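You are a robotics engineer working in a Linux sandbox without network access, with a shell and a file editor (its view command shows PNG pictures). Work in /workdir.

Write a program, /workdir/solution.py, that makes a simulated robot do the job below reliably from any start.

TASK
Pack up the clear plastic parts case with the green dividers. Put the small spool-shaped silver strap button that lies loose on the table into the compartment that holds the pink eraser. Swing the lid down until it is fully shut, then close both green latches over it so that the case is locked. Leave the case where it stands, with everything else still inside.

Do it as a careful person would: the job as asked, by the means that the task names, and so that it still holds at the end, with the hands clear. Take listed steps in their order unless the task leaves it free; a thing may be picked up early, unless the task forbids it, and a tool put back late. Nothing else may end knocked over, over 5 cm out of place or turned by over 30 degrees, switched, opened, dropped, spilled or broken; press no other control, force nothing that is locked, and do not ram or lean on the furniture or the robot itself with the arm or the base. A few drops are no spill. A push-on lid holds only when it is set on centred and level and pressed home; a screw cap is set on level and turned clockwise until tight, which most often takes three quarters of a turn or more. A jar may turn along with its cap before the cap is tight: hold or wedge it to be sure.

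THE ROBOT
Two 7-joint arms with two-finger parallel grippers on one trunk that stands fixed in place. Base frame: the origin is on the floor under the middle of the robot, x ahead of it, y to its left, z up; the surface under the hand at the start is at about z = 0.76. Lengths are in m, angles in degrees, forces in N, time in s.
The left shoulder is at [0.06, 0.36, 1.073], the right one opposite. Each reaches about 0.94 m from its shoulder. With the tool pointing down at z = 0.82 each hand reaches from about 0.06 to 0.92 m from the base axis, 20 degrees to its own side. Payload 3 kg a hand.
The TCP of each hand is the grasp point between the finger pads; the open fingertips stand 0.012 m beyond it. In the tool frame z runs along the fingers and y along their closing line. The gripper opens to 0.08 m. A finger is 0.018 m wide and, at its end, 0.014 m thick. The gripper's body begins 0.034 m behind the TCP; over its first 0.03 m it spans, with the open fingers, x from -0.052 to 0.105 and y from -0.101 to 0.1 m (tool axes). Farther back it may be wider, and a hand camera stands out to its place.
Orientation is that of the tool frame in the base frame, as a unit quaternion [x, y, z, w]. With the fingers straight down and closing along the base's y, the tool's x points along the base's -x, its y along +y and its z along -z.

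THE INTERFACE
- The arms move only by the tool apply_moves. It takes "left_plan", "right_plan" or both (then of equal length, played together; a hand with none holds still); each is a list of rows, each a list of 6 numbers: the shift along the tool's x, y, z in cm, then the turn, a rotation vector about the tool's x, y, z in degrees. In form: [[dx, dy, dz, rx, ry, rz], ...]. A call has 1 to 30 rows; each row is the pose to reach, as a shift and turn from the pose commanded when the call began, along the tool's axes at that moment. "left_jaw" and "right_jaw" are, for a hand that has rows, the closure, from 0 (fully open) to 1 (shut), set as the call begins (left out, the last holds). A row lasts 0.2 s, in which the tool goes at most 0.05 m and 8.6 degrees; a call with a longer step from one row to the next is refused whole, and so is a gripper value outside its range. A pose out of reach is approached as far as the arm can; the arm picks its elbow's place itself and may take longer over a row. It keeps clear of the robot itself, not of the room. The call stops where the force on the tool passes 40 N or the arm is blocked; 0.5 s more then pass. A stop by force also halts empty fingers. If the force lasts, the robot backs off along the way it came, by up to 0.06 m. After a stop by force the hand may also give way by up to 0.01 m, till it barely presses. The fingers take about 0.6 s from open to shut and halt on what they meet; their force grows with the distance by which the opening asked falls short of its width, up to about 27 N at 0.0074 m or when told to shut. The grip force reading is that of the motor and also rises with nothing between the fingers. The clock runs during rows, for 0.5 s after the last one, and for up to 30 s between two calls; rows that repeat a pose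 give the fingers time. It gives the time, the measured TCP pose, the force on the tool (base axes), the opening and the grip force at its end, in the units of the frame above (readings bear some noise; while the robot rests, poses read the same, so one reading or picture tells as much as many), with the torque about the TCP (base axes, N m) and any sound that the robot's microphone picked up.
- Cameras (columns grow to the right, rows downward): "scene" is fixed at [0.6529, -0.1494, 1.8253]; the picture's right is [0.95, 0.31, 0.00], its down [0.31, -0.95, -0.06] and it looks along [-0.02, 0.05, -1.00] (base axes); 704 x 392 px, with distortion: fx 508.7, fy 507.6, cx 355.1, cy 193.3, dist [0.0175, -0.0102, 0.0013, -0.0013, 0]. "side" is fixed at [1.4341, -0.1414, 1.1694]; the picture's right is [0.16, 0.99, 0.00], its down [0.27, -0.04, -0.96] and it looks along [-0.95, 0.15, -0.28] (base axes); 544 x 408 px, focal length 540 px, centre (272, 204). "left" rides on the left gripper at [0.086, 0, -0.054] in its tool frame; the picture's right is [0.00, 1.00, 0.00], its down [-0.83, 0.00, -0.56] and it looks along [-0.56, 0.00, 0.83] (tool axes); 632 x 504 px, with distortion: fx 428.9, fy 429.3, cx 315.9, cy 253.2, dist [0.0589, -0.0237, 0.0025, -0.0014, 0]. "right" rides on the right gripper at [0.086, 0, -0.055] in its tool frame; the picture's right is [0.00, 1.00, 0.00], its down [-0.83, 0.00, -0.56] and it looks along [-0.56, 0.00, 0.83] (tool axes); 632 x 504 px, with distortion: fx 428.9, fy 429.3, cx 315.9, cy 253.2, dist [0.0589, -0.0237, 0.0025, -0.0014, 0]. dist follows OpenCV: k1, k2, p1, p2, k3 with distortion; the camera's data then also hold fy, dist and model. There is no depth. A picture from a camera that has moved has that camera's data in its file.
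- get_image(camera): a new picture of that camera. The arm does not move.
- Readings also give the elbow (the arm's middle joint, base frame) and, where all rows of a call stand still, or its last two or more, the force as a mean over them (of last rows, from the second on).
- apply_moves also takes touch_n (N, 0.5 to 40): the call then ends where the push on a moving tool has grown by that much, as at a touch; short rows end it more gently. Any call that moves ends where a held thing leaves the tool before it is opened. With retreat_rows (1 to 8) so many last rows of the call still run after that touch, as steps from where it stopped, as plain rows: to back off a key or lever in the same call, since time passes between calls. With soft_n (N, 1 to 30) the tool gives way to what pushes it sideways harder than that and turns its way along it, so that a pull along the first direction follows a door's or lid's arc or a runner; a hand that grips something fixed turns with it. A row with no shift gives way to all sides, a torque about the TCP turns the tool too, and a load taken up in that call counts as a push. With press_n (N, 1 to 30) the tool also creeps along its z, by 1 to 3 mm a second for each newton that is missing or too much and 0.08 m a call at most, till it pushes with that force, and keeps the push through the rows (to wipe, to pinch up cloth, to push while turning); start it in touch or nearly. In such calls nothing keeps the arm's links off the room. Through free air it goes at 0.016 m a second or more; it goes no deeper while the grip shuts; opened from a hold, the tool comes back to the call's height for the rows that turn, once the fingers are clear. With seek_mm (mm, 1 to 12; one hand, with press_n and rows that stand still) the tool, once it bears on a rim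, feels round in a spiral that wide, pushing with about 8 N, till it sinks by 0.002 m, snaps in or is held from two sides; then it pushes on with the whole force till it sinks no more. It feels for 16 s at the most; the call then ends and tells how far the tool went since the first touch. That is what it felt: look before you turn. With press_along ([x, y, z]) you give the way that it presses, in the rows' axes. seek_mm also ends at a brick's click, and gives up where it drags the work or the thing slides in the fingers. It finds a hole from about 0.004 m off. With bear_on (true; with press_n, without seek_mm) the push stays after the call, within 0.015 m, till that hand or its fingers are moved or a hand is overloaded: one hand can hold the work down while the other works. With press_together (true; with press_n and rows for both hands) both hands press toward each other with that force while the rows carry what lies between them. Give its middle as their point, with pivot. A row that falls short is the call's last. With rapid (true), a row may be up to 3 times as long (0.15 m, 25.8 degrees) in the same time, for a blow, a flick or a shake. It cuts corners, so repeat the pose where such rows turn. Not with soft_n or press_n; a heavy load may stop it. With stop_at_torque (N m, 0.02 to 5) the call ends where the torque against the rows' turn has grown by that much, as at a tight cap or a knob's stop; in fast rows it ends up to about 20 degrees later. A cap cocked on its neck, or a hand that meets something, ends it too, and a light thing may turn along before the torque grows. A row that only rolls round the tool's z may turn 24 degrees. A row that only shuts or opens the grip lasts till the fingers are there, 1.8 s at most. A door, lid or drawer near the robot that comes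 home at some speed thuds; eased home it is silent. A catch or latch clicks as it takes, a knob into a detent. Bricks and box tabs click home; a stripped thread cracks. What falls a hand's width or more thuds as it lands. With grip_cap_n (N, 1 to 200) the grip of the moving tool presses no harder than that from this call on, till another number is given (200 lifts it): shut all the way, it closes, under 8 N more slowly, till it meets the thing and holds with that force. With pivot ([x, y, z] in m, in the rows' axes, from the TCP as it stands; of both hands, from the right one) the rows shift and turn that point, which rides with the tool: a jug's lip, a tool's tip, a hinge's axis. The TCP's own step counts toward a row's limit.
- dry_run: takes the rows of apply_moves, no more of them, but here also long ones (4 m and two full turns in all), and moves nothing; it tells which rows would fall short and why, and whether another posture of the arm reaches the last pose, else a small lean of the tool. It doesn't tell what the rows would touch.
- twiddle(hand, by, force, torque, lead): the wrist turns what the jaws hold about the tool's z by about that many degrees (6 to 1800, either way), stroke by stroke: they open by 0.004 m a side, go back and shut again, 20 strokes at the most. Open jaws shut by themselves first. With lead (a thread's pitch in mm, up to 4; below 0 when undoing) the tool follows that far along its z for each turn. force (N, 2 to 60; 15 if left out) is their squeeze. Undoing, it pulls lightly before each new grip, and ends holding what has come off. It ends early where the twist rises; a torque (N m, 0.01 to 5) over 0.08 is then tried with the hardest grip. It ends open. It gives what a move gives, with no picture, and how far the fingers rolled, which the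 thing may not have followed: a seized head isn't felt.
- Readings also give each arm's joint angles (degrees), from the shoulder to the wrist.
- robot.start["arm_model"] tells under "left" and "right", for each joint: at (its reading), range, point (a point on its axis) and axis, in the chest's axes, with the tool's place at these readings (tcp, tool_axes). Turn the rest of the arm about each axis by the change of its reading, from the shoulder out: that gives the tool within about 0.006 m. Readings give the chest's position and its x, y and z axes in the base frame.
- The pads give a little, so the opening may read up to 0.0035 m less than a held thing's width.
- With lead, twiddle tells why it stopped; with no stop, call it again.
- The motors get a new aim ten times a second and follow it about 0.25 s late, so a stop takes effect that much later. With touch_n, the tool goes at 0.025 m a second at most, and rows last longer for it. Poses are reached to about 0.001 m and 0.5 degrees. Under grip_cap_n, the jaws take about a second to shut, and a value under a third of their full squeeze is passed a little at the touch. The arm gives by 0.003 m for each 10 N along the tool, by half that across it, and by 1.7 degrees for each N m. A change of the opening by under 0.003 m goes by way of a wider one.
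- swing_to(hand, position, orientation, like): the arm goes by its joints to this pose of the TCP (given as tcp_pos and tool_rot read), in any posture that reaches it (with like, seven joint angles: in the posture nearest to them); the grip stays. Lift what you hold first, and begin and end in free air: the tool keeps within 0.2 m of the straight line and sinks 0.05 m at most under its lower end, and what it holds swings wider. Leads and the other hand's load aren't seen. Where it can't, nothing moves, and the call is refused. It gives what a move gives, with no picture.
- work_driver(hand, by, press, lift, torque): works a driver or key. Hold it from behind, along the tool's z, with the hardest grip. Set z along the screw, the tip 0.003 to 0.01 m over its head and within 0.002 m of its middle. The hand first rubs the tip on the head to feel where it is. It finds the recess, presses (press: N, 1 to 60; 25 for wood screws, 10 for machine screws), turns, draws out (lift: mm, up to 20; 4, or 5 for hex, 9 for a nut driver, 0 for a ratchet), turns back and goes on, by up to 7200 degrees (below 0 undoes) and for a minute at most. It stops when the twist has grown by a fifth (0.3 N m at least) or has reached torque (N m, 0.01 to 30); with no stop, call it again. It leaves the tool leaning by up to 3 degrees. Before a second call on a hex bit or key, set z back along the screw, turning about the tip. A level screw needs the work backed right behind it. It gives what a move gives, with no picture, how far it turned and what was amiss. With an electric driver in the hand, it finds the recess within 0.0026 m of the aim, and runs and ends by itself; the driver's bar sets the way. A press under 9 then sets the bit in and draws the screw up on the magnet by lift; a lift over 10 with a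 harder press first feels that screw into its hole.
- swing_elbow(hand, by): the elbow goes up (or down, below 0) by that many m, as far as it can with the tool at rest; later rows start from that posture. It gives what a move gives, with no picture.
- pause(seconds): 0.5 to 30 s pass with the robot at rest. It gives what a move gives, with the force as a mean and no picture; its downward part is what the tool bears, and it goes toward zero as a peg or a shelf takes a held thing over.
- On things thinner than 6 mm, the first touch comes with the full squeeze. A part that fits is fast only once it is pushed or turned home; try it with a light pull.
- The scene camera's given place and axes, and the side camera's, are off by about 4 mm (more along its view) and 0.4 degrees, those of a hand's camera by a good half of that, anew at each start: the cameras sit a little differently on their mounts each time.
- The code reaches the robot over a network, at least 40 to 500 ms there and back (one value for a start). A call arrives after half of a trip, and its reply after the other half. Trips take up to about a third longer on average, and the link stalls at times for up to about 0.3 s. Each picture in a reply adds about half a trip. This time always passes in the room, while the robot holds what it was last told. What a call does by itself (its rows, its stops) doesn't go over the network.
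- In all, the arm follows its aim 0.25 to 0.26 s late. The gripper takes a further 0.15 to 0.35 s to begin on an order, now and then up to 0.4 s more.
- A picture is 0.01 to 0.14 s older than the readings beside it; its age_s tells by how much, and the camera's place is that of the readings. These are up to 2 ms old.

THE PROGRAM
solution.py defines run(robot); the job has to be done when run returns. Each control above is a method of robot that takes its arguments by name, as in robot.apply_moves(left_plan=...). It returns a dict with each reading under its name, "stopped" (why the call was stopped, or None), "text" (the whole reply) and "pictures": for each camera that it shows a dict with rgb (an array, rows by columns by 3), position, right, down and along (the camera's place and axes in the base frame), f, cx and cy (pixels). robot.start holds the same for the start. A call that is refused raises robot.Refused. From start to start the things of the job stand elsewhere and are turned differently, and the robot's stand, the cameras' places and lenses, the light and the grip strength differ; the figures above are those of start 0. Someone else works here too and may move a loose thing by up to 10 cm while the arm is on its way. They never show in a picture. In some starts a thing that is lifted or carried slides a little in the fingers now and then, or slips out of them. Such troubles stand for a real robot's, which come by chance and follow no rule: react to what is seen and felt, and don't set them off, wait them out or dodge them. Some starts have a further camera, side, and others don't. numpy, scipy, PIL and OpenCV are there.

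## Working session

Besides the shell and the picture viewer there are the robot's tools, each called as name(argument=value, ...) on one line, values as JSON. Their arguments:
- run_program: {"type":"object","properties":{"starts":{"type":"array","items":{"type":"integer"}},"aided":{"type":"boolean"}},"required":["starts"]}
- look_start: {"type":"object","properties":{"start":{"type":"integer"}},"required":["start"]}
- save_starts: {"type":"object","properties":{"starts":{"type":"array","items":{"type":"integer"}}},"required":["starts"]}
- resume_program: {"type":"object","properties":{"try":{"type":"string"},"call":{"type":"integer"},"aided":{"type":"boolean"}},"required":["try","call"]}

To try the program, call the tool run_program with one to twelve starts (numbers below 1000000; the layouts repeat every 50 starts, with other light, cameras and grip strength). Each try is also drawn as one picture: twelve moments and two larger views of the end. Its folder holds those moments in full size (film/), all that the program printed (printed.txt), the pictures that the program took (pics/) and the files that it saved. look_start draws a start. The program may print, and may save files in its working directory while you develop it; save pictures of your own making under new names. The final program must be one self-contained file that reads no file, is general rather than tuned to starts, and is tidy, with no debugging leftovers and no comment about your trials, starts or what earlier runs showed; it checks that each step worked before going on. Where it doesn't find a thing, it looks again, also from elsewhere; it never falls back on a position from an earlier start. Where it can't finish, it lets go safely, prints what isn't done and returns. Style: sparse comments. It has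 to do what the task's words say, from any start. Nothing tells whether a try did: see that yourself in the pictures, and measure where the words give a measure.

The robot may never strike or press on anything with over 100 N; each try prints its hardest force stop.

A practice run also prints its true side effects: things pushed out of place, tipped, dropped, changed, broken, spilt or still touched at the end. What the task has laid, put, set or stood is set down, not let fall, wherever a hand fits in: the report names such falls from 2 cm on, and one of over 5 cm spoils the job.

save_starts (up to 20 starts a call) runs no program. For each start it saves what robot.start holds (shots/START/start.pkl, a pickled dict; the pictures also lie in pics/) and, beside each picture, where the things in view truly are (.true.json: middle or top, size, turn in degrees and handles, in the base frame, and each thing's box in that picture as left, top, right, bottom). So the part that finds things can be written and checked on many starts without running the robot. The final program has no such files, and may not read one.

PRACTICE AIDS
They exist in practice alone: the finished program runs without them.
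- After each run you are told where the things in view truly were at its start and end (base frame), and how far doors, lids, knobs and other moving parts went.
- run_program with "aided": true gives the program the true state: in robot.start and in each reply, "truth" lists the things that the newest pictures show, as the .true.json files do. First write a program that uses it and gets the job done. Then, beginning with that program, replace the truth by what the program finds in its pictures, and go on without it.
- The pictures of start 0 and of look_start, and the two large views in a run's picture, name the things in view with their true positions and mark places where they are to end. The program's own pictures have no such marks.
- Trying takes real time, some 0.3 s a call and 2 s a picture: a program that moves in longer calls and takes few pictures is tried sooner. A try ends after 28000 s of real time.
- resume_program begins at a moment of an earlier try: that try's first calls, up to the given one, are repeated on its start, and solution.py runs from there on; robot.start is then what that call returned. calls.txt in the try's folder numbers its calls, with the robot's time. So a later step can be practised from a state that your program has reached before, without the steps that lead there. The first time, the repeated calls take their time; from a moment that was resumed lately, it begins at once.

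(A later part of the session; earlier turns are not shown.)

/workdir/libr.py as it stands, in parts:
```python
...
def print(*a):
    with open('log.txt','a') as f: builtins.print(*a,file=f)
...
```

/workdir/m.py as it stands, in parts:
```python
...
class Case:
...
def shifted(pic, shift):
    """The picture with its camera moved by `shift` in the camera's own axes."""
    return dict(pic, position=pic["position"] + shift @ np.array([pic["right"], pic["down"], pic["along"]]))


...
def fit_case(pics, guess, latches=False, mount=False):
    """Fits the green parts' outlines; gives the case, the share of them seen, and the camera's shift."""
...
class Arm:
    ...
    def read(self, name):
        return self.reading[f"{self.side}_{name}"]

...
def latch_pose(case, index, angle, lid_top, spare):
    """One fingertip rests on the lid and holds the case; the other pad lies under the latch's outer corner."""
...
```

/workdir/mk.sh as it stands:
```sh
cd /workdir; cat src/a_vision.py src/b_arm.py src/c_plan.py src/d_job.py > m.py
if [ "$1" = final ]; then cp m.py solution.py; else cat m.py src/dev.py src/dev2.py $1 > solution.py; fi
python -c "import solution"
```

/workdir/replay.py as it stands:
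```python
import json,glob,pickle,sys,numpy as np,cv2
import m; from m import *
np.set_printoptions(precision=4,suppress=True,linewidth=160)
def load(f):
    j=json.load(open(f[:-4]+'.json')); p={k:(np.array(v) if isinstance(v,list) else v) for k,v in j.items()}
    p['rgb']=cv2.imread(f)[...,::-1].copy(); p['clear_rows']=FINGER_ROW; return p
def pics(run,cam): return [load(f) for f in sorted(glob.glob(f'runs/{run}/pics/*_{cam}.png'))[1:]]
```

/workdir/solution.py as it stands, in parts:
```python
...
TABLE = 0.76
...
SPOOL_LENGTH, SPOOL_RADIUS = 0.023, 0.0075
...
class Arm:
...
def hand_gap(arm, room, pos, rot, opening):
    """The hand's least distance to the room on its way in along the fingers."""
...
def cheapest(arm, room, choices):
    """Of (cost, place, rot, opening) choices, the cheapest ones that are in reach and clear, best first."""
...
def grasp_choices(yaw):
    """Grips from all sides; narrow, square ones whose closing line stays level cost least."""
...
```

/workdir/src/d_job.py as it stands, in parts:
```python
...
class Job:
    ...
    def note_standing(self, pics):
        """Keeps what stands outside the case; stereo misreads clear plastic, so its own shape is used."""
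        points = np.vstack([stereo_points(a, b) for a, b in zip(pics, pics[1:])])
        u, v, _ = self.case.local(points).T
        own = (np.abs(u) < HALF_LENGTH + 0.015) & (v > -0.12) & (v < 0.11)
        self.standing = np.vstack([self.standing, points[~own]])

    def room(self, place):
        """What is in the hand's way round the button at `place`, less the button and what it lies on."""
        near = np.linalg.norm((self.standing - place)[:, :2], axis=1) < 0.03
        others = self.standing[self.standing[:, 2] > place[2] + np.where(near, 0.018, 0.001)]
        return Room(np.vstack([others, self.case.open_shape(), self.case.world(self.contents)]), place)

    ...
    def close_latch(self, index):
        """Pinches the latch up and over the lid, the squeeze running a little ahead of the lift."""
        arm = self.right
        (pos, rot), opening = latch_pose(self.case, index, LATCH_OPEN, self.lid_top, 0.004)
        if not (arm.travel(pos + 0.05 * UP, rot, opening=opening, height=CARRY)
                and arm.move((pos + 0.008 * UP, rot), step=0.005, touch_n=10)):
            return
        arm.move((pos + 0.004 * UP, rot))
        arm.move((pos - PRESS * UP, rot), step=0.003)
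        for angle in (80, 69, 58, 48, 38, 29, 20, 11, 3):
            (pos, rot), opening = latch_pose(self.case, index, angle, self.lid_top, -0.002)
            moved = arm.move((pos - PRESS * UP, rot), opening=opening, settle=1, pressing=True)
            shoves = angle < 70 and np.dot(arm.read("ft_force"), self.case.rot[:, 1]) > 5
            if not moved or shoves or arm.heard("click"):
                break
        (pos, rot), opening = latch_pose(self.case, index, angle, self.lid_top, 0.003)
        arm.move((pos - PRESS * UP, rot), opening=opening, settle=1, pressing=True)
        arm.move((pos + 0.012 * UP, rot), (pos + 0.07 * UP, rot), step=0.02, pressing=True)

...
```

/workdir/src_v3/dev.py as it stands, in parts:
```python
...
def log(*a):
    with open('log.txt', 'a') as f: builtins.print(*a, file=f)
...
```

resume_program(try="029_start2443", call=68, aided=true)

```text
start 2443: the program ran to its end; ended at 143 s after 1 calls; force stops 0; side effects: parts case lid is still touched; parts case latch1 is still touched; picture: runs/031_start2443/film.png
truly, at the start (base frame, m): strap button middle [0.713, 0.218, 0.768], turned -38.0 degrees; parts case middle [0.66, -0.216, 0.777], turned 176.0 degrees; parts case lid middle [0.655, -0.299, 0.857], turned to 100.0 degrees (shut 0.0, open 115.0); green latch middle [0.744, -0.131, 0.776], turned to 80.0 degrees (shut 0.0, open 80.0); green latch middle [0.581, -0.121, 0.776], turned to 80.0 degrees (shut 0.0, open 80.0); high e string tuning key middle [0.545, -0.321, 0.828], turned to -0.0 degrees (shut 0.0, open 360.0); b string tuning key middle [0.508, -0.319, 0.82], turned to -0.0 degrees (shut 0.0, open 360.0); low e string tuning key middle [0.538, -0.432, 0.828], turned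 to 0.0 degrees (shut 0.0, open 360.0); tuner power key middle [0.429, -0.349, 0.843], slid to -0.0 (shut 0.0, open 0.002); neck rest middle [0.636, -0.383, 0.808], turned 176.0 degrees; clip-on tuner middle [0.432, -0.365, 0.825], turned 176.0 degrees; g string tuning key middle [0.471, -0.316, 0.811], turned to -0.0 degrees (shut 0.0, open 360.0); spray cap middle [0.526, -0.051, 0.876], turned 180.0 degrees; spray button middle [0.526, -0.051, 0.877], slid to -0.0 (shut 0.0, open 0.004); spare neck tuning key middle [0.484, 0.328, 0.837], turned to 0.0 degrees (shut 0.0, open 360.0); spare neck tuning key middle [0.519, 0.341, 0.843], turned to 0.0 degrees (shut 0.0, open 360.0)
truly, at the end (base frame, m): strap button middle [0.602, -0.212, 0.771], turned 160.0 degrees; parts case middle [0.66, -0.217, 0.777], turned 176.0 degrees; parts case lid middle [0.66, -0.217, 0.801], turned to -0.0 degrees (shut 0.0, open 115.0); green latch middle [0.746, -0.134, 0.777], turned to 78.8 degrees (shut 0.0, open 80.0); green latch middle [0.583, -0.122, 0.776], turned to 80.0 degrees (shut 0.0, open 80.0); bridge pin middle [0.752, -0.194, 0.767], turned -104.0 degrees; bone saddle middle [0.682, -0.197, 0.765], turned 172.0 degrees; long mahogany plank middle [0.783, -0.059, 0.769], turned 151.0 degrees; bridge pin middle [0.747, -0.248, 0.767], turned -84.0 degrees; bone saddle middle [0.68, -0.247, 0.765], turned 178.0 degrees; pink eraser middle [0.606, -0.177, 0.77], turned 168.0 degrees; string pack middle [0.858, -0.234, 0.762], turned -158.0 degrees; pebble middle [0.862, -0.048, 0.765], turned 175.0 degrees; paper note middle [0.866, -0.032, 0.761], its own corners [[0.878, 0.019, 0.76], [0.816, -0.017, 0.761], [0.854, -0.082, 0.76], [0.916, -0.046, 0.76]], 100%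 lying open; bone nut middle [0.589, -0.242, 0.767], turned -173.0 degrees; back bracing plan middle [0.754, 0.051, 0.76], its own corners [[1.024, 0.244, 0.76], [0.478, 0.235, 0.76], [0.484, -0.142, 0.761], [1.03, -0.133, 0.76]], 100% lying open
truly, parts that move: parts case lid turns from 0 (shut) to 115 (open) degrees: 100 at the start, -0 to 100 on the way, -0 at the end; green latch turns from 0 (shut) to 80 (open) degrees: 80 at the start, 80 to 80 on the way, 80 at the end; green latch turns from 0 (shut) to 80 (open) degrees: 80 at the start, 80 to 80 on the way, 80 at the end; high e string tuning key turns from 0 (shut) to 360 (open) degrees: -0 at the start, -0 to -0 on the way, -0 at the end; b string tuning key turns from 0 (shut) to 360 (open) degrees: -0 at the start, -0 to -0 on the way, -0 at the end; low e string tuning key turns from 0 (shut) to 360 (open) degrees: 0 at the start, 0 to 0 on the way, 0 at the end; tuner power key slides from 0 (shut) to 2 (open) mm: -0 at the start, -0 to -0 on the way, -0 at the end; g string tuning key turns from 0 (shut) to 360 (open) degrees: -0 at the start, -0 to -0 on the way, -0 at the end
```

```bash
cd /workdir && sh mk.sh final; cat runs/031_start2443/log.txt; python - <<'E'
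from replay import *
for run,tr in (('029_start2443',None),('030_start2443',None)):
    R=pics(run,'right'); c,sh,mount=fit_case(R[:4],Case(0.66,-0.216,-3.6),mount=True); print(run,c.origin,c.yaw,mount)
    for p in R[4:6]:
        c2,sh,_=fit_case([shifted(p,mount)],c,True); print('   ',c2.origin,round(c2.yaw,2),np.round(c2.latches,1),sh,p['age_s'])
for a in (80,69,58): 
    (p,r),o=latch_pose(c2,1,a,0.044,-0.002); print(a,p,o)
E
ls runs/031_start2443/pics
```

```text
[0.7396, -0.1468, 0.8011] [0.033, 0.98, -0.197, -0.004] [-1.2, -0.5, 9.7] [-0.29, 0.03, -0.06] 0.0691 3.8 [(0.602, -0.212, 0.771, 160.0), (0.66, -0.217, 176.0), -0.0, 78.8, 80.0]
#1 pic p00 right [(0.602, -0.212, 0.771, 160.0), (0.66, -0.217, 176.0), -0.0, 78.8, 80.0]
029_start2443 [ 0.6609 -0.2158  0.76  ] -3.522442722676513 [-0.0009  0.0002 -0.0009]
    [ 0.6609 -0.2162  0.76  ] -3.56 [80. 80.] 0.9720174 0.089
    [ 0.6618 -0.2153  0.76  ] -3.37 [79.4 79.1] 0.88147074 0.079
030_start2443 [ 0.6608 -0.2158  0.76  ] -3.524019307504463 [-0.0008  0.0002 -0.0006]
    [ 0.6591 -0.2152  0.76  ] -3.56 [80. 80.] 0.9702958 0.081
    [ 0.6598 -0.2145  0.76  ] -3.37 [78.8 79. ] 0.8673388 0.072
80 [ 0.737  -0.1457  0.7986] 0.07117293764131132
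69 [ 0.7369 -0.1473  0.8022] 0.06707988293522622
58 [ 0.7367 -0.1495  0.8051] 0.06229471701891101
087_right.json
087_right.png
```

```bash
cd /workdir && cat > lat.py <<'E'
import re,glob,sys,numpy as np
rows=[]
for d in sorted(sum((glob.glob(f'runs/{p}_*') for p in sys.argv[1:]),[])):
    try: L=open(d+'/log.txt').read().split('\n')
    except: continue
    cur=None; fit=None
    for i,l in enumerate(L):
        l=l.replace('array','').replace('np.float64','')
        if 'fit_case' in l:
            fit=[float(x) for x in re.findall(r'-?\d+\.?\d*',l.split('s ',1)[1])[:3]]
        m=re.search(r'n=(\d+) .*F=\[(.*?)\] op=([\d.]+) g=([\d.]+).*\((0\.\d+), (-0\.\d+), 1\d\d\.0\), (-?[\d.]+), (-?[\d.]+), (-?[\d.]+)\]$',l)
        if not m or ' r t=' not in l or abs(float(m[7]))>2: continue
        st=(float(m[6]),float(m[8]),float(m[9]),float(m[3]),float(m[4]))
        if m[1]=='2':
            if cur is None: cur=[prev]; rows.append((d[5:8]+d[14:],fit,cur))
            cur.append(st)
        else: cur=None
        prev=st
out=[]
for name,fit,c in rows:
    if len(c)<5: continue
    c=np.array(c); far=c[0,1]>70 and c[0,2]>70
    a=c[:,1:3].min(1) if far else c[:,1:3].max(1)
    out.append((a[2],f"{name:8s} {'far ' if far else 'near'} est-true {1000*(fit[1]-c[0,0]):+.1f} latch {' '.join('%2.0f'%x for x in a[1:6])}  dy {' '.join('%+.0f'%(1000*(y-c[0,0])) for y in c[[2,4,-1],0])}",far,1000*(fit[1]-c[0,0]),1000*(c[-1,0]-c[0,0])))
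out.sort(reverse=True)
print('\n'.join(o[1] for o in out[:8]+out[-3:]))
for f in (True,False):
    o=np.array([(x[0],x[3],x[4]) for x in out if x[2]==f]); print('far' if f else 'near',len(o),'angle at step 2, est-true, creep: mean',o.mean(0).round(1),'sd',o.std(0).round(1))
E
python lat.py 024 025 026 027 030
```

```text
025242   near est-true +0.4 latch 80 72 61 42 39  dy -1 +0 +0
025242   far  est-true +1.5 latch 80 71 59 48 36  dy +0 +1 +2
0302443  far  est-true +1.6 latch 80 71 60 48 34  dy +0 -2 +1
027401   near est-true +0.4 latch 80 70 55 45 30  dy +0 +1 +1
025220   near est-true +0.8 latch 80 69 44 40 12  dy +0 +1 +3
025219   near est-true +1.0 latch 80 69 58 48 35  dy +0 -1 +0
027427   near est-true -0.6 latch 80 69 56 47 35  dy +0 -1 -1
025230   near est-true +0.8 latch 80 69 58 43 34  dy +0 +2 +1
025236   far  est-true -0.2 latch 79 56 50 34 24  dy +1 +3 +4
025249   far  est-true -0.7 latch 73 56 43 36 30  dy +2 +4 +4
025221   near est-true +0.1 latch 77 55 50 34 28  dy +1 +2 +4
far 16 angle at step 2, est-true, creep: mean [65.5  0.5  2.1] sd [4.6 0.7 2.2]
near 16 angle at step 2, est-true, creep: mean [66.6  0.3  1.6] sd [4.5 0.4 1.6]
```

```bash
cd /workdir && sed -i 's/angle, self.lid_top, -0.002)/angle, self.lid_top, -0.0025)/' src/d_job.py && sh mk.sh final && grep -n "0.0025)" solution.py
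cat > t44.py <<'E'
from replay import *
import types
part=int(sys.argv[1]); D=pickle.load(open('sweeps.pkl','rb'))
lay=[]
for n in range(50):
    T={}
    for f in glob.glob(f'shots/{n}/pics/*.true.json'):
        j=json.load(open(f)); j=j if isinstance(j,list) else j.get('things',j)
        for t in j: T[t['name']]=t
    if 'strap button' in T and 'parts case' in T: lay.append((n,np.array(T['strap button']['centre']),T['strap button']['yaw'],np.array(T['parts case']['centre'])))
    else: print('no truth',n)
start=pickle.load(open('shots/0/start.pkl','rb')); arm=Arm(types.SimpleNamespace(start=start),'left')
rng=np.random.default_rng(part); res={}
for s in D[part::2]:
    job=Job.__new__(Job); job.standing=np.empty((0,3)); job.case=s['case']; job.contents=np.zeros((1,3))
    for p in (s['R'][:2],s['R'][2:],s['L']): job.note_standing(p)
    X=job.standing-s['off']; X=X[~((X[:,2]<TABLE+0.022)&(X[:,1]>0.185)&(X[:,1]<0.29))]
    for k in rng.choice(len(lay),16,replace=False):
        n,b,yaw,c=lay[k]; off=np.r_[c[:2]-(.66,-.216),0]; job.case=Case(*c[:2],-3.6); job.standing=X+off
        place=np.r_[b[:2],TABLE+SPOOL_RADIUS]; room=job.room(place)
        plans=cheapest(arm,room,[(co,place,r,o) for co,r,o in grasp_choices(yaw)])
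        res.setdefault(n,[]).append(hand_gap(arm,room,*plans[0]) if plans else 0)
        if not plans: print('NO PLAN layout',n,'map',s['run'],flush=True)
print(len(res),sum(map(len,res.values())),'tightest',sorted((round(1000*min(v),1),n) for n,v in res.items())[:8])
E
(OMP_NUM_THREADS=1 timeout 560 python t44.py 0 > o0.txt 2>&1 & OMP_NUM_THREADS=1 timeout 560 python t44.py 1 > o1.txt 2>&1; wait); tail -n 12 o0.txt o1.txt | cut -c1-300
```

```text
892:            (pos, rot), opening = latch_pose(self.case, index, angle, self.lid_top, -0.0025)
==> o0.txt <==
50 304 tightest [(np.float64(9.0), 42), (np.float64(10.8), 36), (np.float64(12.4), 48), (np.float64(13.4), 1), (np.float64(13.4), 45), (np.float64(14.1), 0), (np.float64(15.3), 37), (np.float64(16.2), 5)]

==> o1.txt <==
50 304 tightest [(np.float64(9.0), 42), (np.float64(9.5), 48), (np.float64(12.4), 45), (np.float64(13.4), 0), (np.float64(13.4), 1), (np.float64(14.7), 33), (np.float64(14.7), 36), (np.float64(14.9), 5)]
```

```bash
cd /workdir && sh mk.sh final && cmp solution.py m.py && grep -c "Spy\|pickle\|log(\|truth\|open(" solution.py; awk 'length>120' solution.py | wc -l; cp solution.py final_032.py
```

```text
0
0
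```

run_program(starts=[3000,3052,3103,3154,3205,3256,3307,3362,3413,3472,3548,3587])

```text
start 3000: the program ran to its end; ended at 207 s after 96 calls; force stops 0; side effects: none; picture: runs/032_start3000/film.png
truly, at the start (base frame, m): strap button middle [0.853, 0.211, 0.767], turned 20.0 degrees; parts case middle [0.66, -0.216, 0.777], turned 176.0 degrees; parts case lid middle [0.655, -0.299, 0.857], turned to 100.0 degrees (shut 0.0, open 115.0); green latch middle [0.744, -0.131, 0.776], turned to 80.0 degrees (shut 0.0, open 80.0); green latch middle [0.581, -0.121, 0.776], turned to 80.0 degrees (shut 0.0, open 80.0); tuner power key middle [0.429, -0.349, 0.843], slid to -0.0 (shut 0.0, open 0.002); clip-on tuner middle [0.432, -0.365, 0.825], turned 176.0 degrees; b string tuning key middle [0.509, -0.318, 0.82], turned to -0.0 degrees (shut 0.0, open 360.0); g string tuning key middle [0.472, -0.316, 0.811], turned to -0.0 degrees (shut 0.0, open 360.0); high e string tuning key middle [0.545, -0.321, 0.828], turned to -0.0 degrees (shut 0.0, open 360.0); a string tuning key middle [0.501, -0.429, 0.82], turned to 0.0 degrees (shut 0.0, open 360.0); d string tuning key middle [0.464, -0.426, 0.811], turned to 0.0 degrees (shut 0.0, open 360.0); low e string tuning key middle [0.538, -0.431, 0.828], turned to 0.0 degrees (shut 0.0, open 360.0); spray cap middle [0.526, -0.05, 0.876], turned -180.0 degrees; spray button middle [0.526, -0.05, 0.877], slid to -0.0 (shut 0.0, open 0.004); bone nut middle [0.59, -0.241, 0.767], turned -172.0 degrees
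truly, at the end (base frame, m): strap button middle [0.596, -0.204, 0.771], turned -94.0 degrees; parts case middle [0.664, -0.212, 0.777], turned 177.0 degrees; parts case lid middle [0.664, -0.212, 0.801], turned to -0.0 degrees (shut 0.0, open 115.0); green latch middle [0.746, -0.152, 0.793], turned to -0.0 degrees (shut 0.0, open 80.0); green latch middle [0.583, -0.142, 0.793], turned to -0.0 degrees (shut 0.0, open 80.0); spare neck tuning key middle [0.448, 0.429, 0.837], turned to -0.0 degrees (shut 0.0, open 360.0); spare neck tuning key middle [0.483, 0.441, 0.843], turned to -0.0 degrees (shut 0.0, open 360.0); tuner power key middle [0.429, -0.349, 0.843], slid to -0.0 (shut 0.0, open 0.002); spare neck tuning key middle [0.412, 0.416, 0.831], turned to -0.0 degrees (shut 0.0, open 360.0); clip-on tuner middle [0.432, -0.365, 0.825], turned 176.0 degrees; spare neck tuning key middle [0.484, 0.328, 0.837], turned to 0.0 degrees (shut 0.0, open 360.0); spare neck tuning key middle [0.519, 0.341, 0.843], turned to 0.0 degrees (shut 0.0, open 360.0); spare neck tuning key middle [0.449, 0.315, 0.831], turned to 0.0 degrees (shut 0.0, open 360.0); a string tuning key middle [0.501, -0.429, 0.82], turned to -0.0 degrees (shut 0.0, open 360.0); d string tuning key middle [0.464, -0.426, 0.811], turned to -0.0 degrees (shut 0.0, open 360.0); low e string tuning key middle [0.538, -0.431, 0.828], turned to -0.0 degrees (shut 0.0, open 360.0)
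truly, parts that move: parts case lid turns from 0 (shut) to 115 (open) degrees: 100 at the start, -0 to 100 on the way, -0 at the end; green latch turns from 0 (shut) to 80 (open) degrees: 80 at the start, 79.5 to 80 on the way, 79.5 at the end; green latch turns from 0 (shut) to 80 (open) degrees: 80 at the start, 80 to 80 on the way, 80 at the end; tuner power key slides from 0 (shut) to 2 (open) mm: -0 at the start, -0 to -0 on the way, -0 at the end; b string tuning key turns from 0 (shut) to 360 (open) degrees: -0 at the start, -0 to -0 on the way, -0 at the end; g string tuning key turns from 0 (shut) to 360 (open) degrees: -0 at the start, -0 to -0 on the way, -0 at the end; high e string tuning key turns from 0 (shut) to 360 (open) degrees: -0 at the start, -0 to -0 on the way, -0 at the end; a string tuning key turns from 0 (shut) to 360 (open) degrees: 0 at the start, 0 to 0 on the way, -0 at the end

start 3052: the program ran to its end; ended at 202 s after 96 calls; force stops 0; side effects: none; picture: runs/032_start3052/film.png
truly, at the start (base frame, m): strap button middle [0.668, 0.231, 0.768], turned -172.0 degrees; parts case middle [0.66, -0.216, 0.777], turned 176.0 degrees; parts case lid middle [0.655, -0.299, 0.857], turned to 100.0 degrees (shut 0.0, open 115.0); green latch middle [0.744, -0.131, 0.776], turned to 80.0 degrees (shut 0.0, open 80.0); green latch middle [0.581, -0.121, 0.776], turned to 80.0 degrees (shut 0.0, open 80.0); spray cap middle [0.526, -0.051, 0.876], turned 180.0 degrees; spray button middle [0.526, -0.051, 0.877], slid to -0.0 (shut 0.0, open 0.004); spare neck tuning key middle [0.519, 0.341, 0.843], turned to 0.0 degrees (shut 0.0, open 360.0); spare neck tuning key middle [0.484, 0.328, 0.837],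 turned to 0.0 degrees (shut 0.0, open 360.0); bridge pin middle [0.631, 0.183, 0.765], turned -124.0 degrees; bridge pin middle [0.61, 0.208, 0.765], turned -144.0 degrees; bridge pin middle [0.624, 0.199, 0.765], turned -130.0 degrees; spare neck tuning key middle [0.449, 0.315, 0.831], turned to 0.0 degrees (shut 0.0, open 360.0); sheet of plastic film middle [0.632, 0.201, 0.76], its own corners [[0.636, 0.261, 0.761], [0.572, 0.205, 0.761], [0.629, 0.141, 0.761], [0.692, 0.198, 0.76]], 100% lying open; tuner power key middle [0.429, -0.349, 0.843], slid to -0.0 (shut 0.0, open 0.002); polish spray bottle middle [0.526, -0.051, 0.812], turned 180.0 degrees
truly, at the end (base frame, m): strap button middle [0.604, -0.207, 0.771], turned -17.0 degrees; parts case middle [0.661, -0.21, 0.777], turned 178.0 degrees; parts case lid middle [0.661, -0.21, 0.801], turned to -0.0 degrees (shut 0.0, open 115.0); green latch middle [0.742, -0.148, 0.793], turned to -0.0 degrees (shut 0.0, open 80.0); green latch middle [0.579, -0.143, 0.793], turned to -0.0 degrees (shut 0.0, open 80.0); spare neck tuning key middle [0.448, 0.428, 0.837], turned to -0.0 degrees (shut 0.0, open 360.0); spare neck tuning key middle [0.483, 0.441, 0.843], turned to -0.0 degrees (shut 0.0, open 360.0); tuner power key middle [0.429, -0.349, 0.843], slid to -0.0 (shut 0.0, open 0.002); spare neck tuning key middle [0.413, 0.416, 0.831], turned to -0.0 degrees (shut 0.0, open 360.0); clip-on tuner middle [0.432, -0.365, 0.825], turned 176.0 degrees; spare neck tuning key middle [0.484, 0.328, 0.837], turned to 0.0 degrees (shut 0.0, open 360.0); spare neck tuning key middle [0.519, 0.341, 0.843], turned to 0.0 degrees (shut 0.0, open 360.0); spare neck tuning key middle [0.449, 0.315, 0.831], turned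 to 0.0 degrees (shut 0.0, open 360.0); a string tuning key middle [0.501, -0.429, 0.82], turned to 0.0 degrees (shut 0.0, open 360.0); d string tuning key middle [0.464, -0.427, 0.811], turned to 0.0 degrees (shut 0.0, open 360.0); low e string tuning key middle [0.538, -0.432, 0.828], turned to 0.0 degrees (shut 0.0, open 360.0)
truly, parts that move: parts case lid turns from 0 (shut) to 115 (open) degrees: 100 at the start, -0 to 100.1 on the way, -0 at the end; green latch turns from 0 (shut) to 80 (open) degrees: 80 at the start, 80 to 80 on the way, 80 at the end; green latch turns from 0 (shut) to 80 (open) degrees: 80 at the start, 80 to 80 on the way, 80 at the end; spray button slides from 0 (shut) to 4 (open) mm: -0 at the start, -0 to -0 on the way, -0 at the end; spare neck tuning key turns from 0 (shut) to 360 (open) degrees: 0 at the start, 0 to 0 on the way, 0 at the end; spare neck tuning key turns from 0 (shut) to 360 (open) degrees: 0 at the start, 0 to 0 on the way, 0 at the end; spare neck tuning key turns from 0 (shut) to 360 (open) degrees: 0 at the start, 0 to 0 on the way, 0 at the end; tuner power key slides from 0 (shut) to 2 (open) mm: -0 at the start, -0 to -0 on the way, -0 at the end

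start 3103: the program ran to its end; ended at 199 s after 96 calls; force stops 0; side effects: none; picture: runs/032_start3103/film.png
truly, at the start (base frame, m): strap button middle [0.742, 0.15, 0.768], turned 24.0 degrees; parts case middle [0.61, -0.266, 0.777], turned 176.0 degrees; parts case lid middle [0.605, -0.349, 0.857], turned to 100.0 degrees (shut 0.0, open 115.0); green latch middle [0.694, -0.181, 0.776], turned to 80.0 degrees (shut 0.0, open 80.0); green latch middle [0.531, -0.171, 0.776], turned to 80.0 degrees (shut 0.0, open 80.0); high e string tuning key middle [0.495, -0.371, 0.828], turned to -0.0 degrees (shut 0.0, open 360.0); b string tuning key middle [0.459, -0.368, 0.82], turned to -0.0 degrees (shut 0.0, open 360.0); low e string tuning key middle [0.488, -0.481, 0.828], turned to 0.0 degrees (shut 0.0, open 360.0); clip-on tuner middle [0.382, -0.415, 0.825], turned 176.0 degrees; a string tuning key middle [0.451, -0.479, 0.82], turned to 0.0 degrees (shut 0.0, open 360.0); g string tuning key middle [0.422, -0.366, 0.811], turned to -0.0 degrees (shut 0.0, open 360.0); d string tuning key middle [0.414, -0.476, 0.811], turned to 0.0 degrees (shut 0.0, open 360.0); neck rest middle [0.586, -0.432, 0.808], turned 176.0 degrees; bone nut middle [0.54, -0.291, 0.767], turned -172.0 degrees; spray cap middle [0.476, -0.1, 0.876], turned -180.0 degrees; spray button middle [0.476, -0.1, 0.877], slid to -0.0 (shut 0.0, open 0.004)
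truly, at the end (base frame, m): strap button middle [0.549, -0.251, 0.771], turned -93.0 degrees; parts case middle [0.614, -0.257, 0.777], turned 176.0 degrees; parts case lid middle [0.614, -0.256, 0.801], turned to -0.0 degrees (shut 0.0, open 115.0); green latch middle [0.697, -0.197, 0.793], turned to -0.0 degrees (shut 0.0, open 80.0); green latch middle [0.534, -0.187, 0.793], turned to -0.0 degrees (shut 0.0, open 80.0); spare neck tuning key middle [0.433, 0.391, 0.843], turned to -0.0 degrees (shut 0.0, open 360.0); tuner power key middle [0.379, -0.399, 0.843], slid to -0.0 (shut 0.0, open 0.002); spare neck tuning key middle [0.398, 0.379, 0.837], turned to -0.0 degrees (shut 0.0, open 360.0); clip-on tuner middle [0.382, -0.415, 0.825], turned 176.0 degrees; spare neck tuning key middle [0.362, 0.366, 0.831], turned to -0.0 degrees (shut 0.0, open 360.0); low e string tuning key middle [0.488, -0.481, 0.828], turned to -0.0 degrees (shut 0.0, open 360.0); high e string tuning key middle [0.495, -0.371, 0.828], turned to -0.0 degrees (shut 0.0, open 360.0); a string tuning key middle [0.451, -0.479, 0.82], turned to -0.0 degrees (shut 0.0, open 360.0); b string tuning key middle [0.459, -0.368, 0.82], turned to -0.0 degrees (shut 0.0, open 360.0); spare neck tuning key middle [0.469, 0.291, 0.843], turned to 0.0 degrees (shut 0.0, open 360.0); d string tuning key middle [0.414, -0.476, 0.811], turned to -0.0 degrees (shut 0.0, open 360.0)
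truly, parts that move: parts case lid turns from 0 (shut) to 115 (open) degrees: 100 at the start, -0 to 100 on the way, -0 at the end; green latch turns from 0 (shut) to 80 (open) degrees: 80 at the start, 80 to 80 on the way, 80 at the end; green latch turns from 0 (shut) to 80 (open) degrees: 80 at the start, 80 to 80 on the way, 80 at the end; high e string tuning key turns from 0 (shut) to 360 (open) degrees: -0 at the start, -0 to -0 on the way, -0 at the end; b string tuning key turns from 0 (shut) to 360 (open) degrees: -0 at the start, -0 to -0 on the way, -0 at the end; low e string tuning key turns from 0 (shut) to 360 (open) degrees: 0 at the start, 0 to 0 on the way, -0 at the end; a string tuning key turns from 0 (shut) to 360 (open) degrees: 0 at the start, 0 to 0 on the way, -0 at the end; g string tuning key turns from 0 (shut) to 360 (open) degrees: -0 at the start, -0 to -0 on the way, -0 at the end

start 3154: the program ran to its end; ended at 200 s after 97 calls; force stops 0; side effects: none; picture: runs/032_start3154/film.png
truly, at the start (base frame, m): strap button middle [0.823, 0.217, 0.768], turned 33.0 degrees; parts case middle [0.71, -0.216, 0.777], turned 176.0 degrees; parts case lid middle [0.705, -0.299, 0.857], turned to 100.0 degrees (shut 0.0, open 115.0); green latch middle [0.794, -0.131, 0.776], turned to 80.0 degrees (shut 0.0, open 80.0); green latch middle [0.631, -0.121, 0.776], turned to 80.0 degrees (shut 0.0, open 80.0); spare neck tuning key middle [0.498, 0.429, 0.837], turned to -0.0 degrees (shut 0.0, open 360.0); spare neck tuning key middle [0.533, 0.441, 0.843], turned to -0.0 degrees (shut 0.0, open 360.0); spare neck tuning key middle [0.462, 0.416, 0.831], turned to -0.0 degrees (shut 0.0, open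 360.0); high e string tuning key middle [0.595, -0.321, 0.828], turned to -0.0 degrees (shut 0.0, open 360.0); clip-on tuner middle [0.482, -0.365, 0.825], turned 176.0 degrees; low e string tuning key middle [0.588, -0.431, 0.828], turned to 0.0 degrees (shut 0.0, open 360.0); b string tuning key middle [0.559, -0.318, 0.82], turned to -0.0 degrees (shut 0.0, open 360.0); a string tuning key middle [0.551, -0.429, 0.82], turned to 0.0 degrees (shut 0.0, open 360.0); g string tuning key middle [0.522, -0.316, 0.811], turned to -0.0 degrees (shut 0.0, open 360.0); d string tuning key middle [0.514, -0.426, 0.811], turned to 0.0 degrees (shut 0.0, open 360.0); neck rest middle [0.686, -0.382, 0.808], turned 176.0 degrees
truly, at the end (base frame, m): strap button middle [0.645, -0.209, 0.771], turned -94.0 degrees; parts case middle [0.713, -0.214, 0.777], turned 176.0 degrees; parts case lid middle [0.713, -0.214, 0.801], turned to -0.0 degrees (shut 0.0, open 115.0); green latch middle [0.796, -0.155, 0.793], turned to -0.0 degrees (shut 0.0, open 80.0); green latch middle [0.633, -0.144, 0.793], turned to -0.0 degrees (shut 0.0, open 80.0); tuner power key middle [0.479, -0.349, 0.843], slid to -0.0 (shut 0.0, open 0.002); spare neck tuning key middle [0.462, 0.416, 0.831], turned to -0.0 degrees (shut 0.0, open 360.0); clip-on tuner middle [0.482, -0.365, 0.825], turned 176.0 degrees; spare neck tuning key middle [0.498, 0.429, 0.837], turned to -0.0 degrees (shut 0.0, open 360.0); spare neck tuning key middle [0.533, 0.441, 0.843], turned to -0.0 degrees (shut 0.0, open 360.0); spare neck tuning key middle [0.499, 0.315, 0.831], turned to 0.0 degrees (shut 0.0, open 360.0); d string tuning key middle [0.514, -0.426, 0.811], turned to -0.0 degrees (shut 0.0, open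 360.0); spare neck tuning key middle [0.534, 0.328, 0.837], turned to 0.0 degrees (shut 0.0, open 360.0); a string tuning key middle [0.551, -0.429, 0.82], turned to -0.0 degrees (shut 0.0, open 360.0); spare neck tuning key middle [0.569, 0.341, 0.843], turned to 0.0 degrees (shut 0.0, open 360.0); low e string tuning key middle [0.588, -0.431, 0.828], turned to -0.0 degrees (shut 0.0, open 360.0)
truly, parts that move: parts case lid turns from 0 (shut) to 115 (open) degrees: 100 at the start, -0 to 100 on the way, -0 at the end; green latch turns from 0 (shut) to 80 (open) degrees: 80 at the start, 80 to 80 on the way, 80 at the end; green latch turns from 0 (shut) to 80 (open) degrees: 80 at the start, 80 to 80 on the way, 80 at the end; spare neck tuning key turns from 0 (shut) to 360 (open) degrees: -0 at the start, -0 to -0 on the way, -0 at the end; spare neck tuning key turns from 0 (shut) to 360 (open) degrees: -0 at the start, -0 to -0 on the way, -0 at the end; spare neck tuning key turns from 0 (shut) to 360 (open) degrees: -0 at the start, -0 to -0 on the way, -0 at the end; high e string tuning key turns from 0 (shut) to 360 (open) degrees: -0 at the start, -0 to -0 on the way, -0 at the end; low e string tuning key turns from 0 (shut) to 360 (open) degrees: 0 at the start, 0 to 0 on the way, -0 at the end

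start 3205: the program ran to its end; ended at 224 s after 97 calls; force stops 0; side effects: none; picture: runs/032_start3205/film.png
truly, at the start (base frame, m): strap button middle [0.501, 0.213, 0.767], turned 135.0 degrees; parts case middle [0.66, -0.266, 0.777], turned 176.0 degrees; parts case lid middle [0.655, -0.349, 0.857], turned to 100.0 degrees (shut 0.0, open 115.0); green latch middle [0.744, -0.181, 0.776], turned to 80.0 degrees (shut 0.0, open 80.0); green latch middle [0.581, -0.171, 0.776], turned to 80.0 degrees (shut 0.0, open 80.0); bridge pin middle [0.631, 0.133, 0.765], turned -124.0 degrees; bridge pin middle [0.624, 0.15, 0.765], turned -130.0 degrees; sheet of plastic film middle [0.632, 0.152, 0.76], its own corners [[0.635, 0.212, 0.76], [0.572, 0.155, 0.761], [0.629, 0.092, 0.76], [0.692, 0.148, 0.761]], 100% lying open; spare neck tuning key middle [0.519, 0.291, 0.843], turned to 0.0 degrees (shut 0.0, open 360.0); bridge pin middle [0.61, 0.159, 0.765], turned -144.0 degrees; spare neck tuning key middle [0.484, 0.278, 0.837], turned to 0.0 degrees (shut 0.0, open 360.0); pebble middle [0.756, 0.045, 0.766], turned -172.0 degrees; high e string tuning key middle [0.545, -0.371, 0.828], turned to -0.0 degrees (shut 0.0, open 360.0); back bracing plan middle [0.754, 0.001, 0.76], its own corners [[1.024, 0.194, 0.76], [0.478, 0.185, 0.76], [0.484, -0.192, 0.761], [1.03, -0.183, 0.76]], 100% lying open; spare neck tuning key middle [0.449, 0.265, 0.831], turned to 0.0 degrees (shut 0.0, open 360.0); spray cap middle [0.526, -0.1, 0.876], turned -180.0 degrees
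truly, at the end (base frame, m): strap button middle [0.598, -0.262, 0.771], turned -93.0 degrees; parts case middle [0.664, -0.264, 0.777], turned 177.0 degrees; parts case lid middle [0.664, -0.264, 0.801], turned to -0.0 degrees (shut 0.0, open 115.0); green latch middle [0.746, -0.204, 0.793], turned to -0.0 degrees (shut 0.0, open 80.0); green latch middle [0.583, -0.195, 0.793], turned to -0.0 degrees (shut 0.0, open 80.0); tuner power key middle [0.429, -0.399, 0.843], slid to -0.0 (shut 0.0, open 0.002); spare neck tuning key middle [0.483, 0.391, 0.843], turned to -0.0 degrees (shut 0.0, open 360.0); spare neck tuning key middle [0.448, 0.379, 0.837], turned to -0.0 degrees (shut 0.0, open 360.0); clip-on tuner middle [0.432, -0.415, 0.825], turned 176.0 degrees; spare neck tuning key middle [0.412, 0.366, 0.831], turned to -0.0 degrees (shut 0.0, open 360.0); d string tuning key middle [0.464, -0.476, 0.811], turned to 0.0 degrees (shut 0.0, open 360.0); a string tuning key middle [0.501, -0.479, 0.82], turned to 0.0 degrees (shut 0.0, open 360.0); g string tuning key middle [0.472, -0.366, 0.811], turned to -0.0 degrees (shut 0.0, open 360.0); b string tuning key middle [0.509, -0.368, 0.82], turned to -0.0 degrees (shut 0.0, open 360.0); low e string tuning key middle [0.538, -0.481, 0.828], turned to 0.0 degrees (shut 0.0, open 360.0); high e string tuning key middle [0.545, -0.371, 0.828], turned to -0.0 degrees (shut 0.0, open 360.0)
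truly, parts that move: parts case lid turns from 0 (shut) to 115 (open) degrees: 100 at the start, -0 to 100 on the way, -0 at the end; green latch turns from 0 (shut) to 80 (open) degrees: 80 at the start, 67.5 to 80 on the way, 67.5 at the end; green latch turns from 0 (shut) to 80 (open) degrees: 80 at the start, 80 to 80 on the way, 80 at the end; spare neck tuning key turns from 0 (shut) to 360 (open) degrees: 0 at the start, 0 to 0 on the way, 0 at the end; spare neck tuning key turns from 0 (shut) to 360 (open) degrees: 0 at the start, 0 to 0 on the way, 0 at the end; high e string tuning key turns from 0 (shut) to 360 (open) degrees: -0 at the start, -0 to -0 on the way, -0 at the end; spare neck tuning key turns from 0 (shut) to 360 (open) degrees: 0 at the start, 0 to 0 on the way, 0 at the end; spare neck tuning key turns from 0 (shut) to 360 (open) degrees: -0 at the start, -0 to -0 on the way, -0 at the end

start 3256: the program ran to its end; ended at 195 s after 96 calls; force stops 0; side effects: none; picture: runs/032_start3256/film.png
truly, at the start (base frame, m): strap button middle [0.496, 0.225, 0.767], turned -154.0 degrees; parts case middle [0.66, -0.216, 0.777], turned 176.0 degrees; parts case lid middle [0.655, -0.299, 0.857], turned to 100.0 degrees (shut 0.0, open 115.0); green latch middle [0.744, -0.131, 0.776], turned to 80.0 degrees (shut 0.0, open 80.0); green latch middle [0.581, -0.121, 0.776], turned to 80.0 degrees (shut 0.0, open 80.0); tuner power key middle [0.429, -0.349, 0.843], slid to -0.0 (shut 0.0, open 0.002); clip-on tuner middle [0.432, -0.365, 0.825], turned 176.0 degrees; high e string tuning key middle [0.545, -0.321, 0.828], turned to -0.0 degrees (shut 0.0, open 360.0); b string tuning key middle [0.509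, -0.318, 0.82], turned to -0.0 degrees (shut 0.0, open 360.0); g string tuning key middle [0.472, -0.316, 0.811], turned to -0.0 degrees (shut 0.0, open 360.0); spray cap middle [0.526, -0.05, 0.876], turned -180.0 degrees; spray button middle [0.526, -0.05, 0.877], slid to -0.0 (shut 0.0, open 0.004); low e string tuning key middle [0.538, -0.431, 0.828], turned to 0.0 degrees (shut 0.0, open 360.0); a string tuning key middle [0.501, -0.429, 0.82], turned to 0.0 degrees (shut 0.0, open 360.0); d string tuning key middle [0.464, -0.426, 0.811], turned to 0.0 degrees (shut 0.0, open 360.0); neck rest middle [0.636, -0.382, 0.808], turned 176.0 degrees
truly, at the end (base frame, m): strap button middle [0.606, -0.208, 0.771], turned 161.0 degrees; parts case middle [0.663, -0.211, 0.777], turned 176.0 degrees; parts case lid middle [0.663, -0.211, 0.801], turned to -0.0 degrees (shut 0.0, open 115.0); green latch middle [0.746, -0.152, 0.793], turned to -0.0 degrees (shut 0.0, open 80.0); green latch middle [0.583, -0.142, 0.793], turned to -0.0 degrees (shut 0.0, open 80.0); spare neck tuning key middle [0.448, 0.429, 0.837], turned to -0.0 degrees (shut 0.0, open 360.0); spare neck tuning key middle [0.483, 0.441, 0.843], turned to -0.0 degrees (shut 0.0, open 360.0); tuner power key middle [0.429, -0.349, 0.843], slid to -0.0 (shut 0.0, open 0.002); spare neck tuning key middle [0.412, 0.416, 0.831], turned to -0.0 degrees (shut 0.0, open 360.0); clip-on tuner middle [0.432, -0.365, 0.825], turned 176.0 degrees; spare neck tuning key middle [0.484, 0.328, 0.837], turned to 0.0 degrees (shut 0.0, open 360.0); spare neck tuning key middle [0.519, 0.341, 0.843], turned to 0.0 degrees (shut 0.0, open 360.0); spare neck tuning key middle [0.449, 0.315, 0.831], turned to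 0.0 degrees (shut 0.0, open 360.0); a string tuning key middle [0.501, -0.429, 0.82], turned to -0.0 degrees (shut 0.0, open 360.0); d string tuning key middle [0.464, -0.426, 0.811], turned to -0.0 degrees (shut 0.0, open 360.0); low e string tuning key middle [0.538, -0.431, 0.828], turned to -0.0 degrees (shut 0.0, open 360.0)
truly, parts that move: parts case lid turns from 0 (shut) to 115 (open) degrees: 100 at the start, -0 to 100 on the way, -0 at the end; green latch turns from 0 (shut) to 80 (open) degrees: 80 at the start, 80 to 80 on the way, 80 at the end; green latch turns from 0 (shut) to 80 (open) degrees: 80 at the start, 80 to 80 on the way, 80 at the end; tuner power key slides from 0 (shut) to 2 (open) mm: -0 at the start, -0 to -0 on the way, -0 at the end; high e string tuning key turns from 0 (shut) to 360 (open) degrees: -0 at the start, -0 to -0 on the way, -0 at the end; b string tuning key turns from 0 (shut) to 360 (open) degrees: -0 at the start, -0 to -0 on the way, -0 at the end; g string tuning key turns from 0 (shut) to 360 (open) degrees: -0 at the start, -0 to -0 on the way, -0 at the end; spray button slides from 0 (shut) to 4 (open) mm: -0 at the start, -0 to -0 on the way, -0 at the end

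start 3307: the program ran to its end; ended at 194 s after 96 calls; force stops 0; side effects: none; picture: runs/032_start3307/film.png
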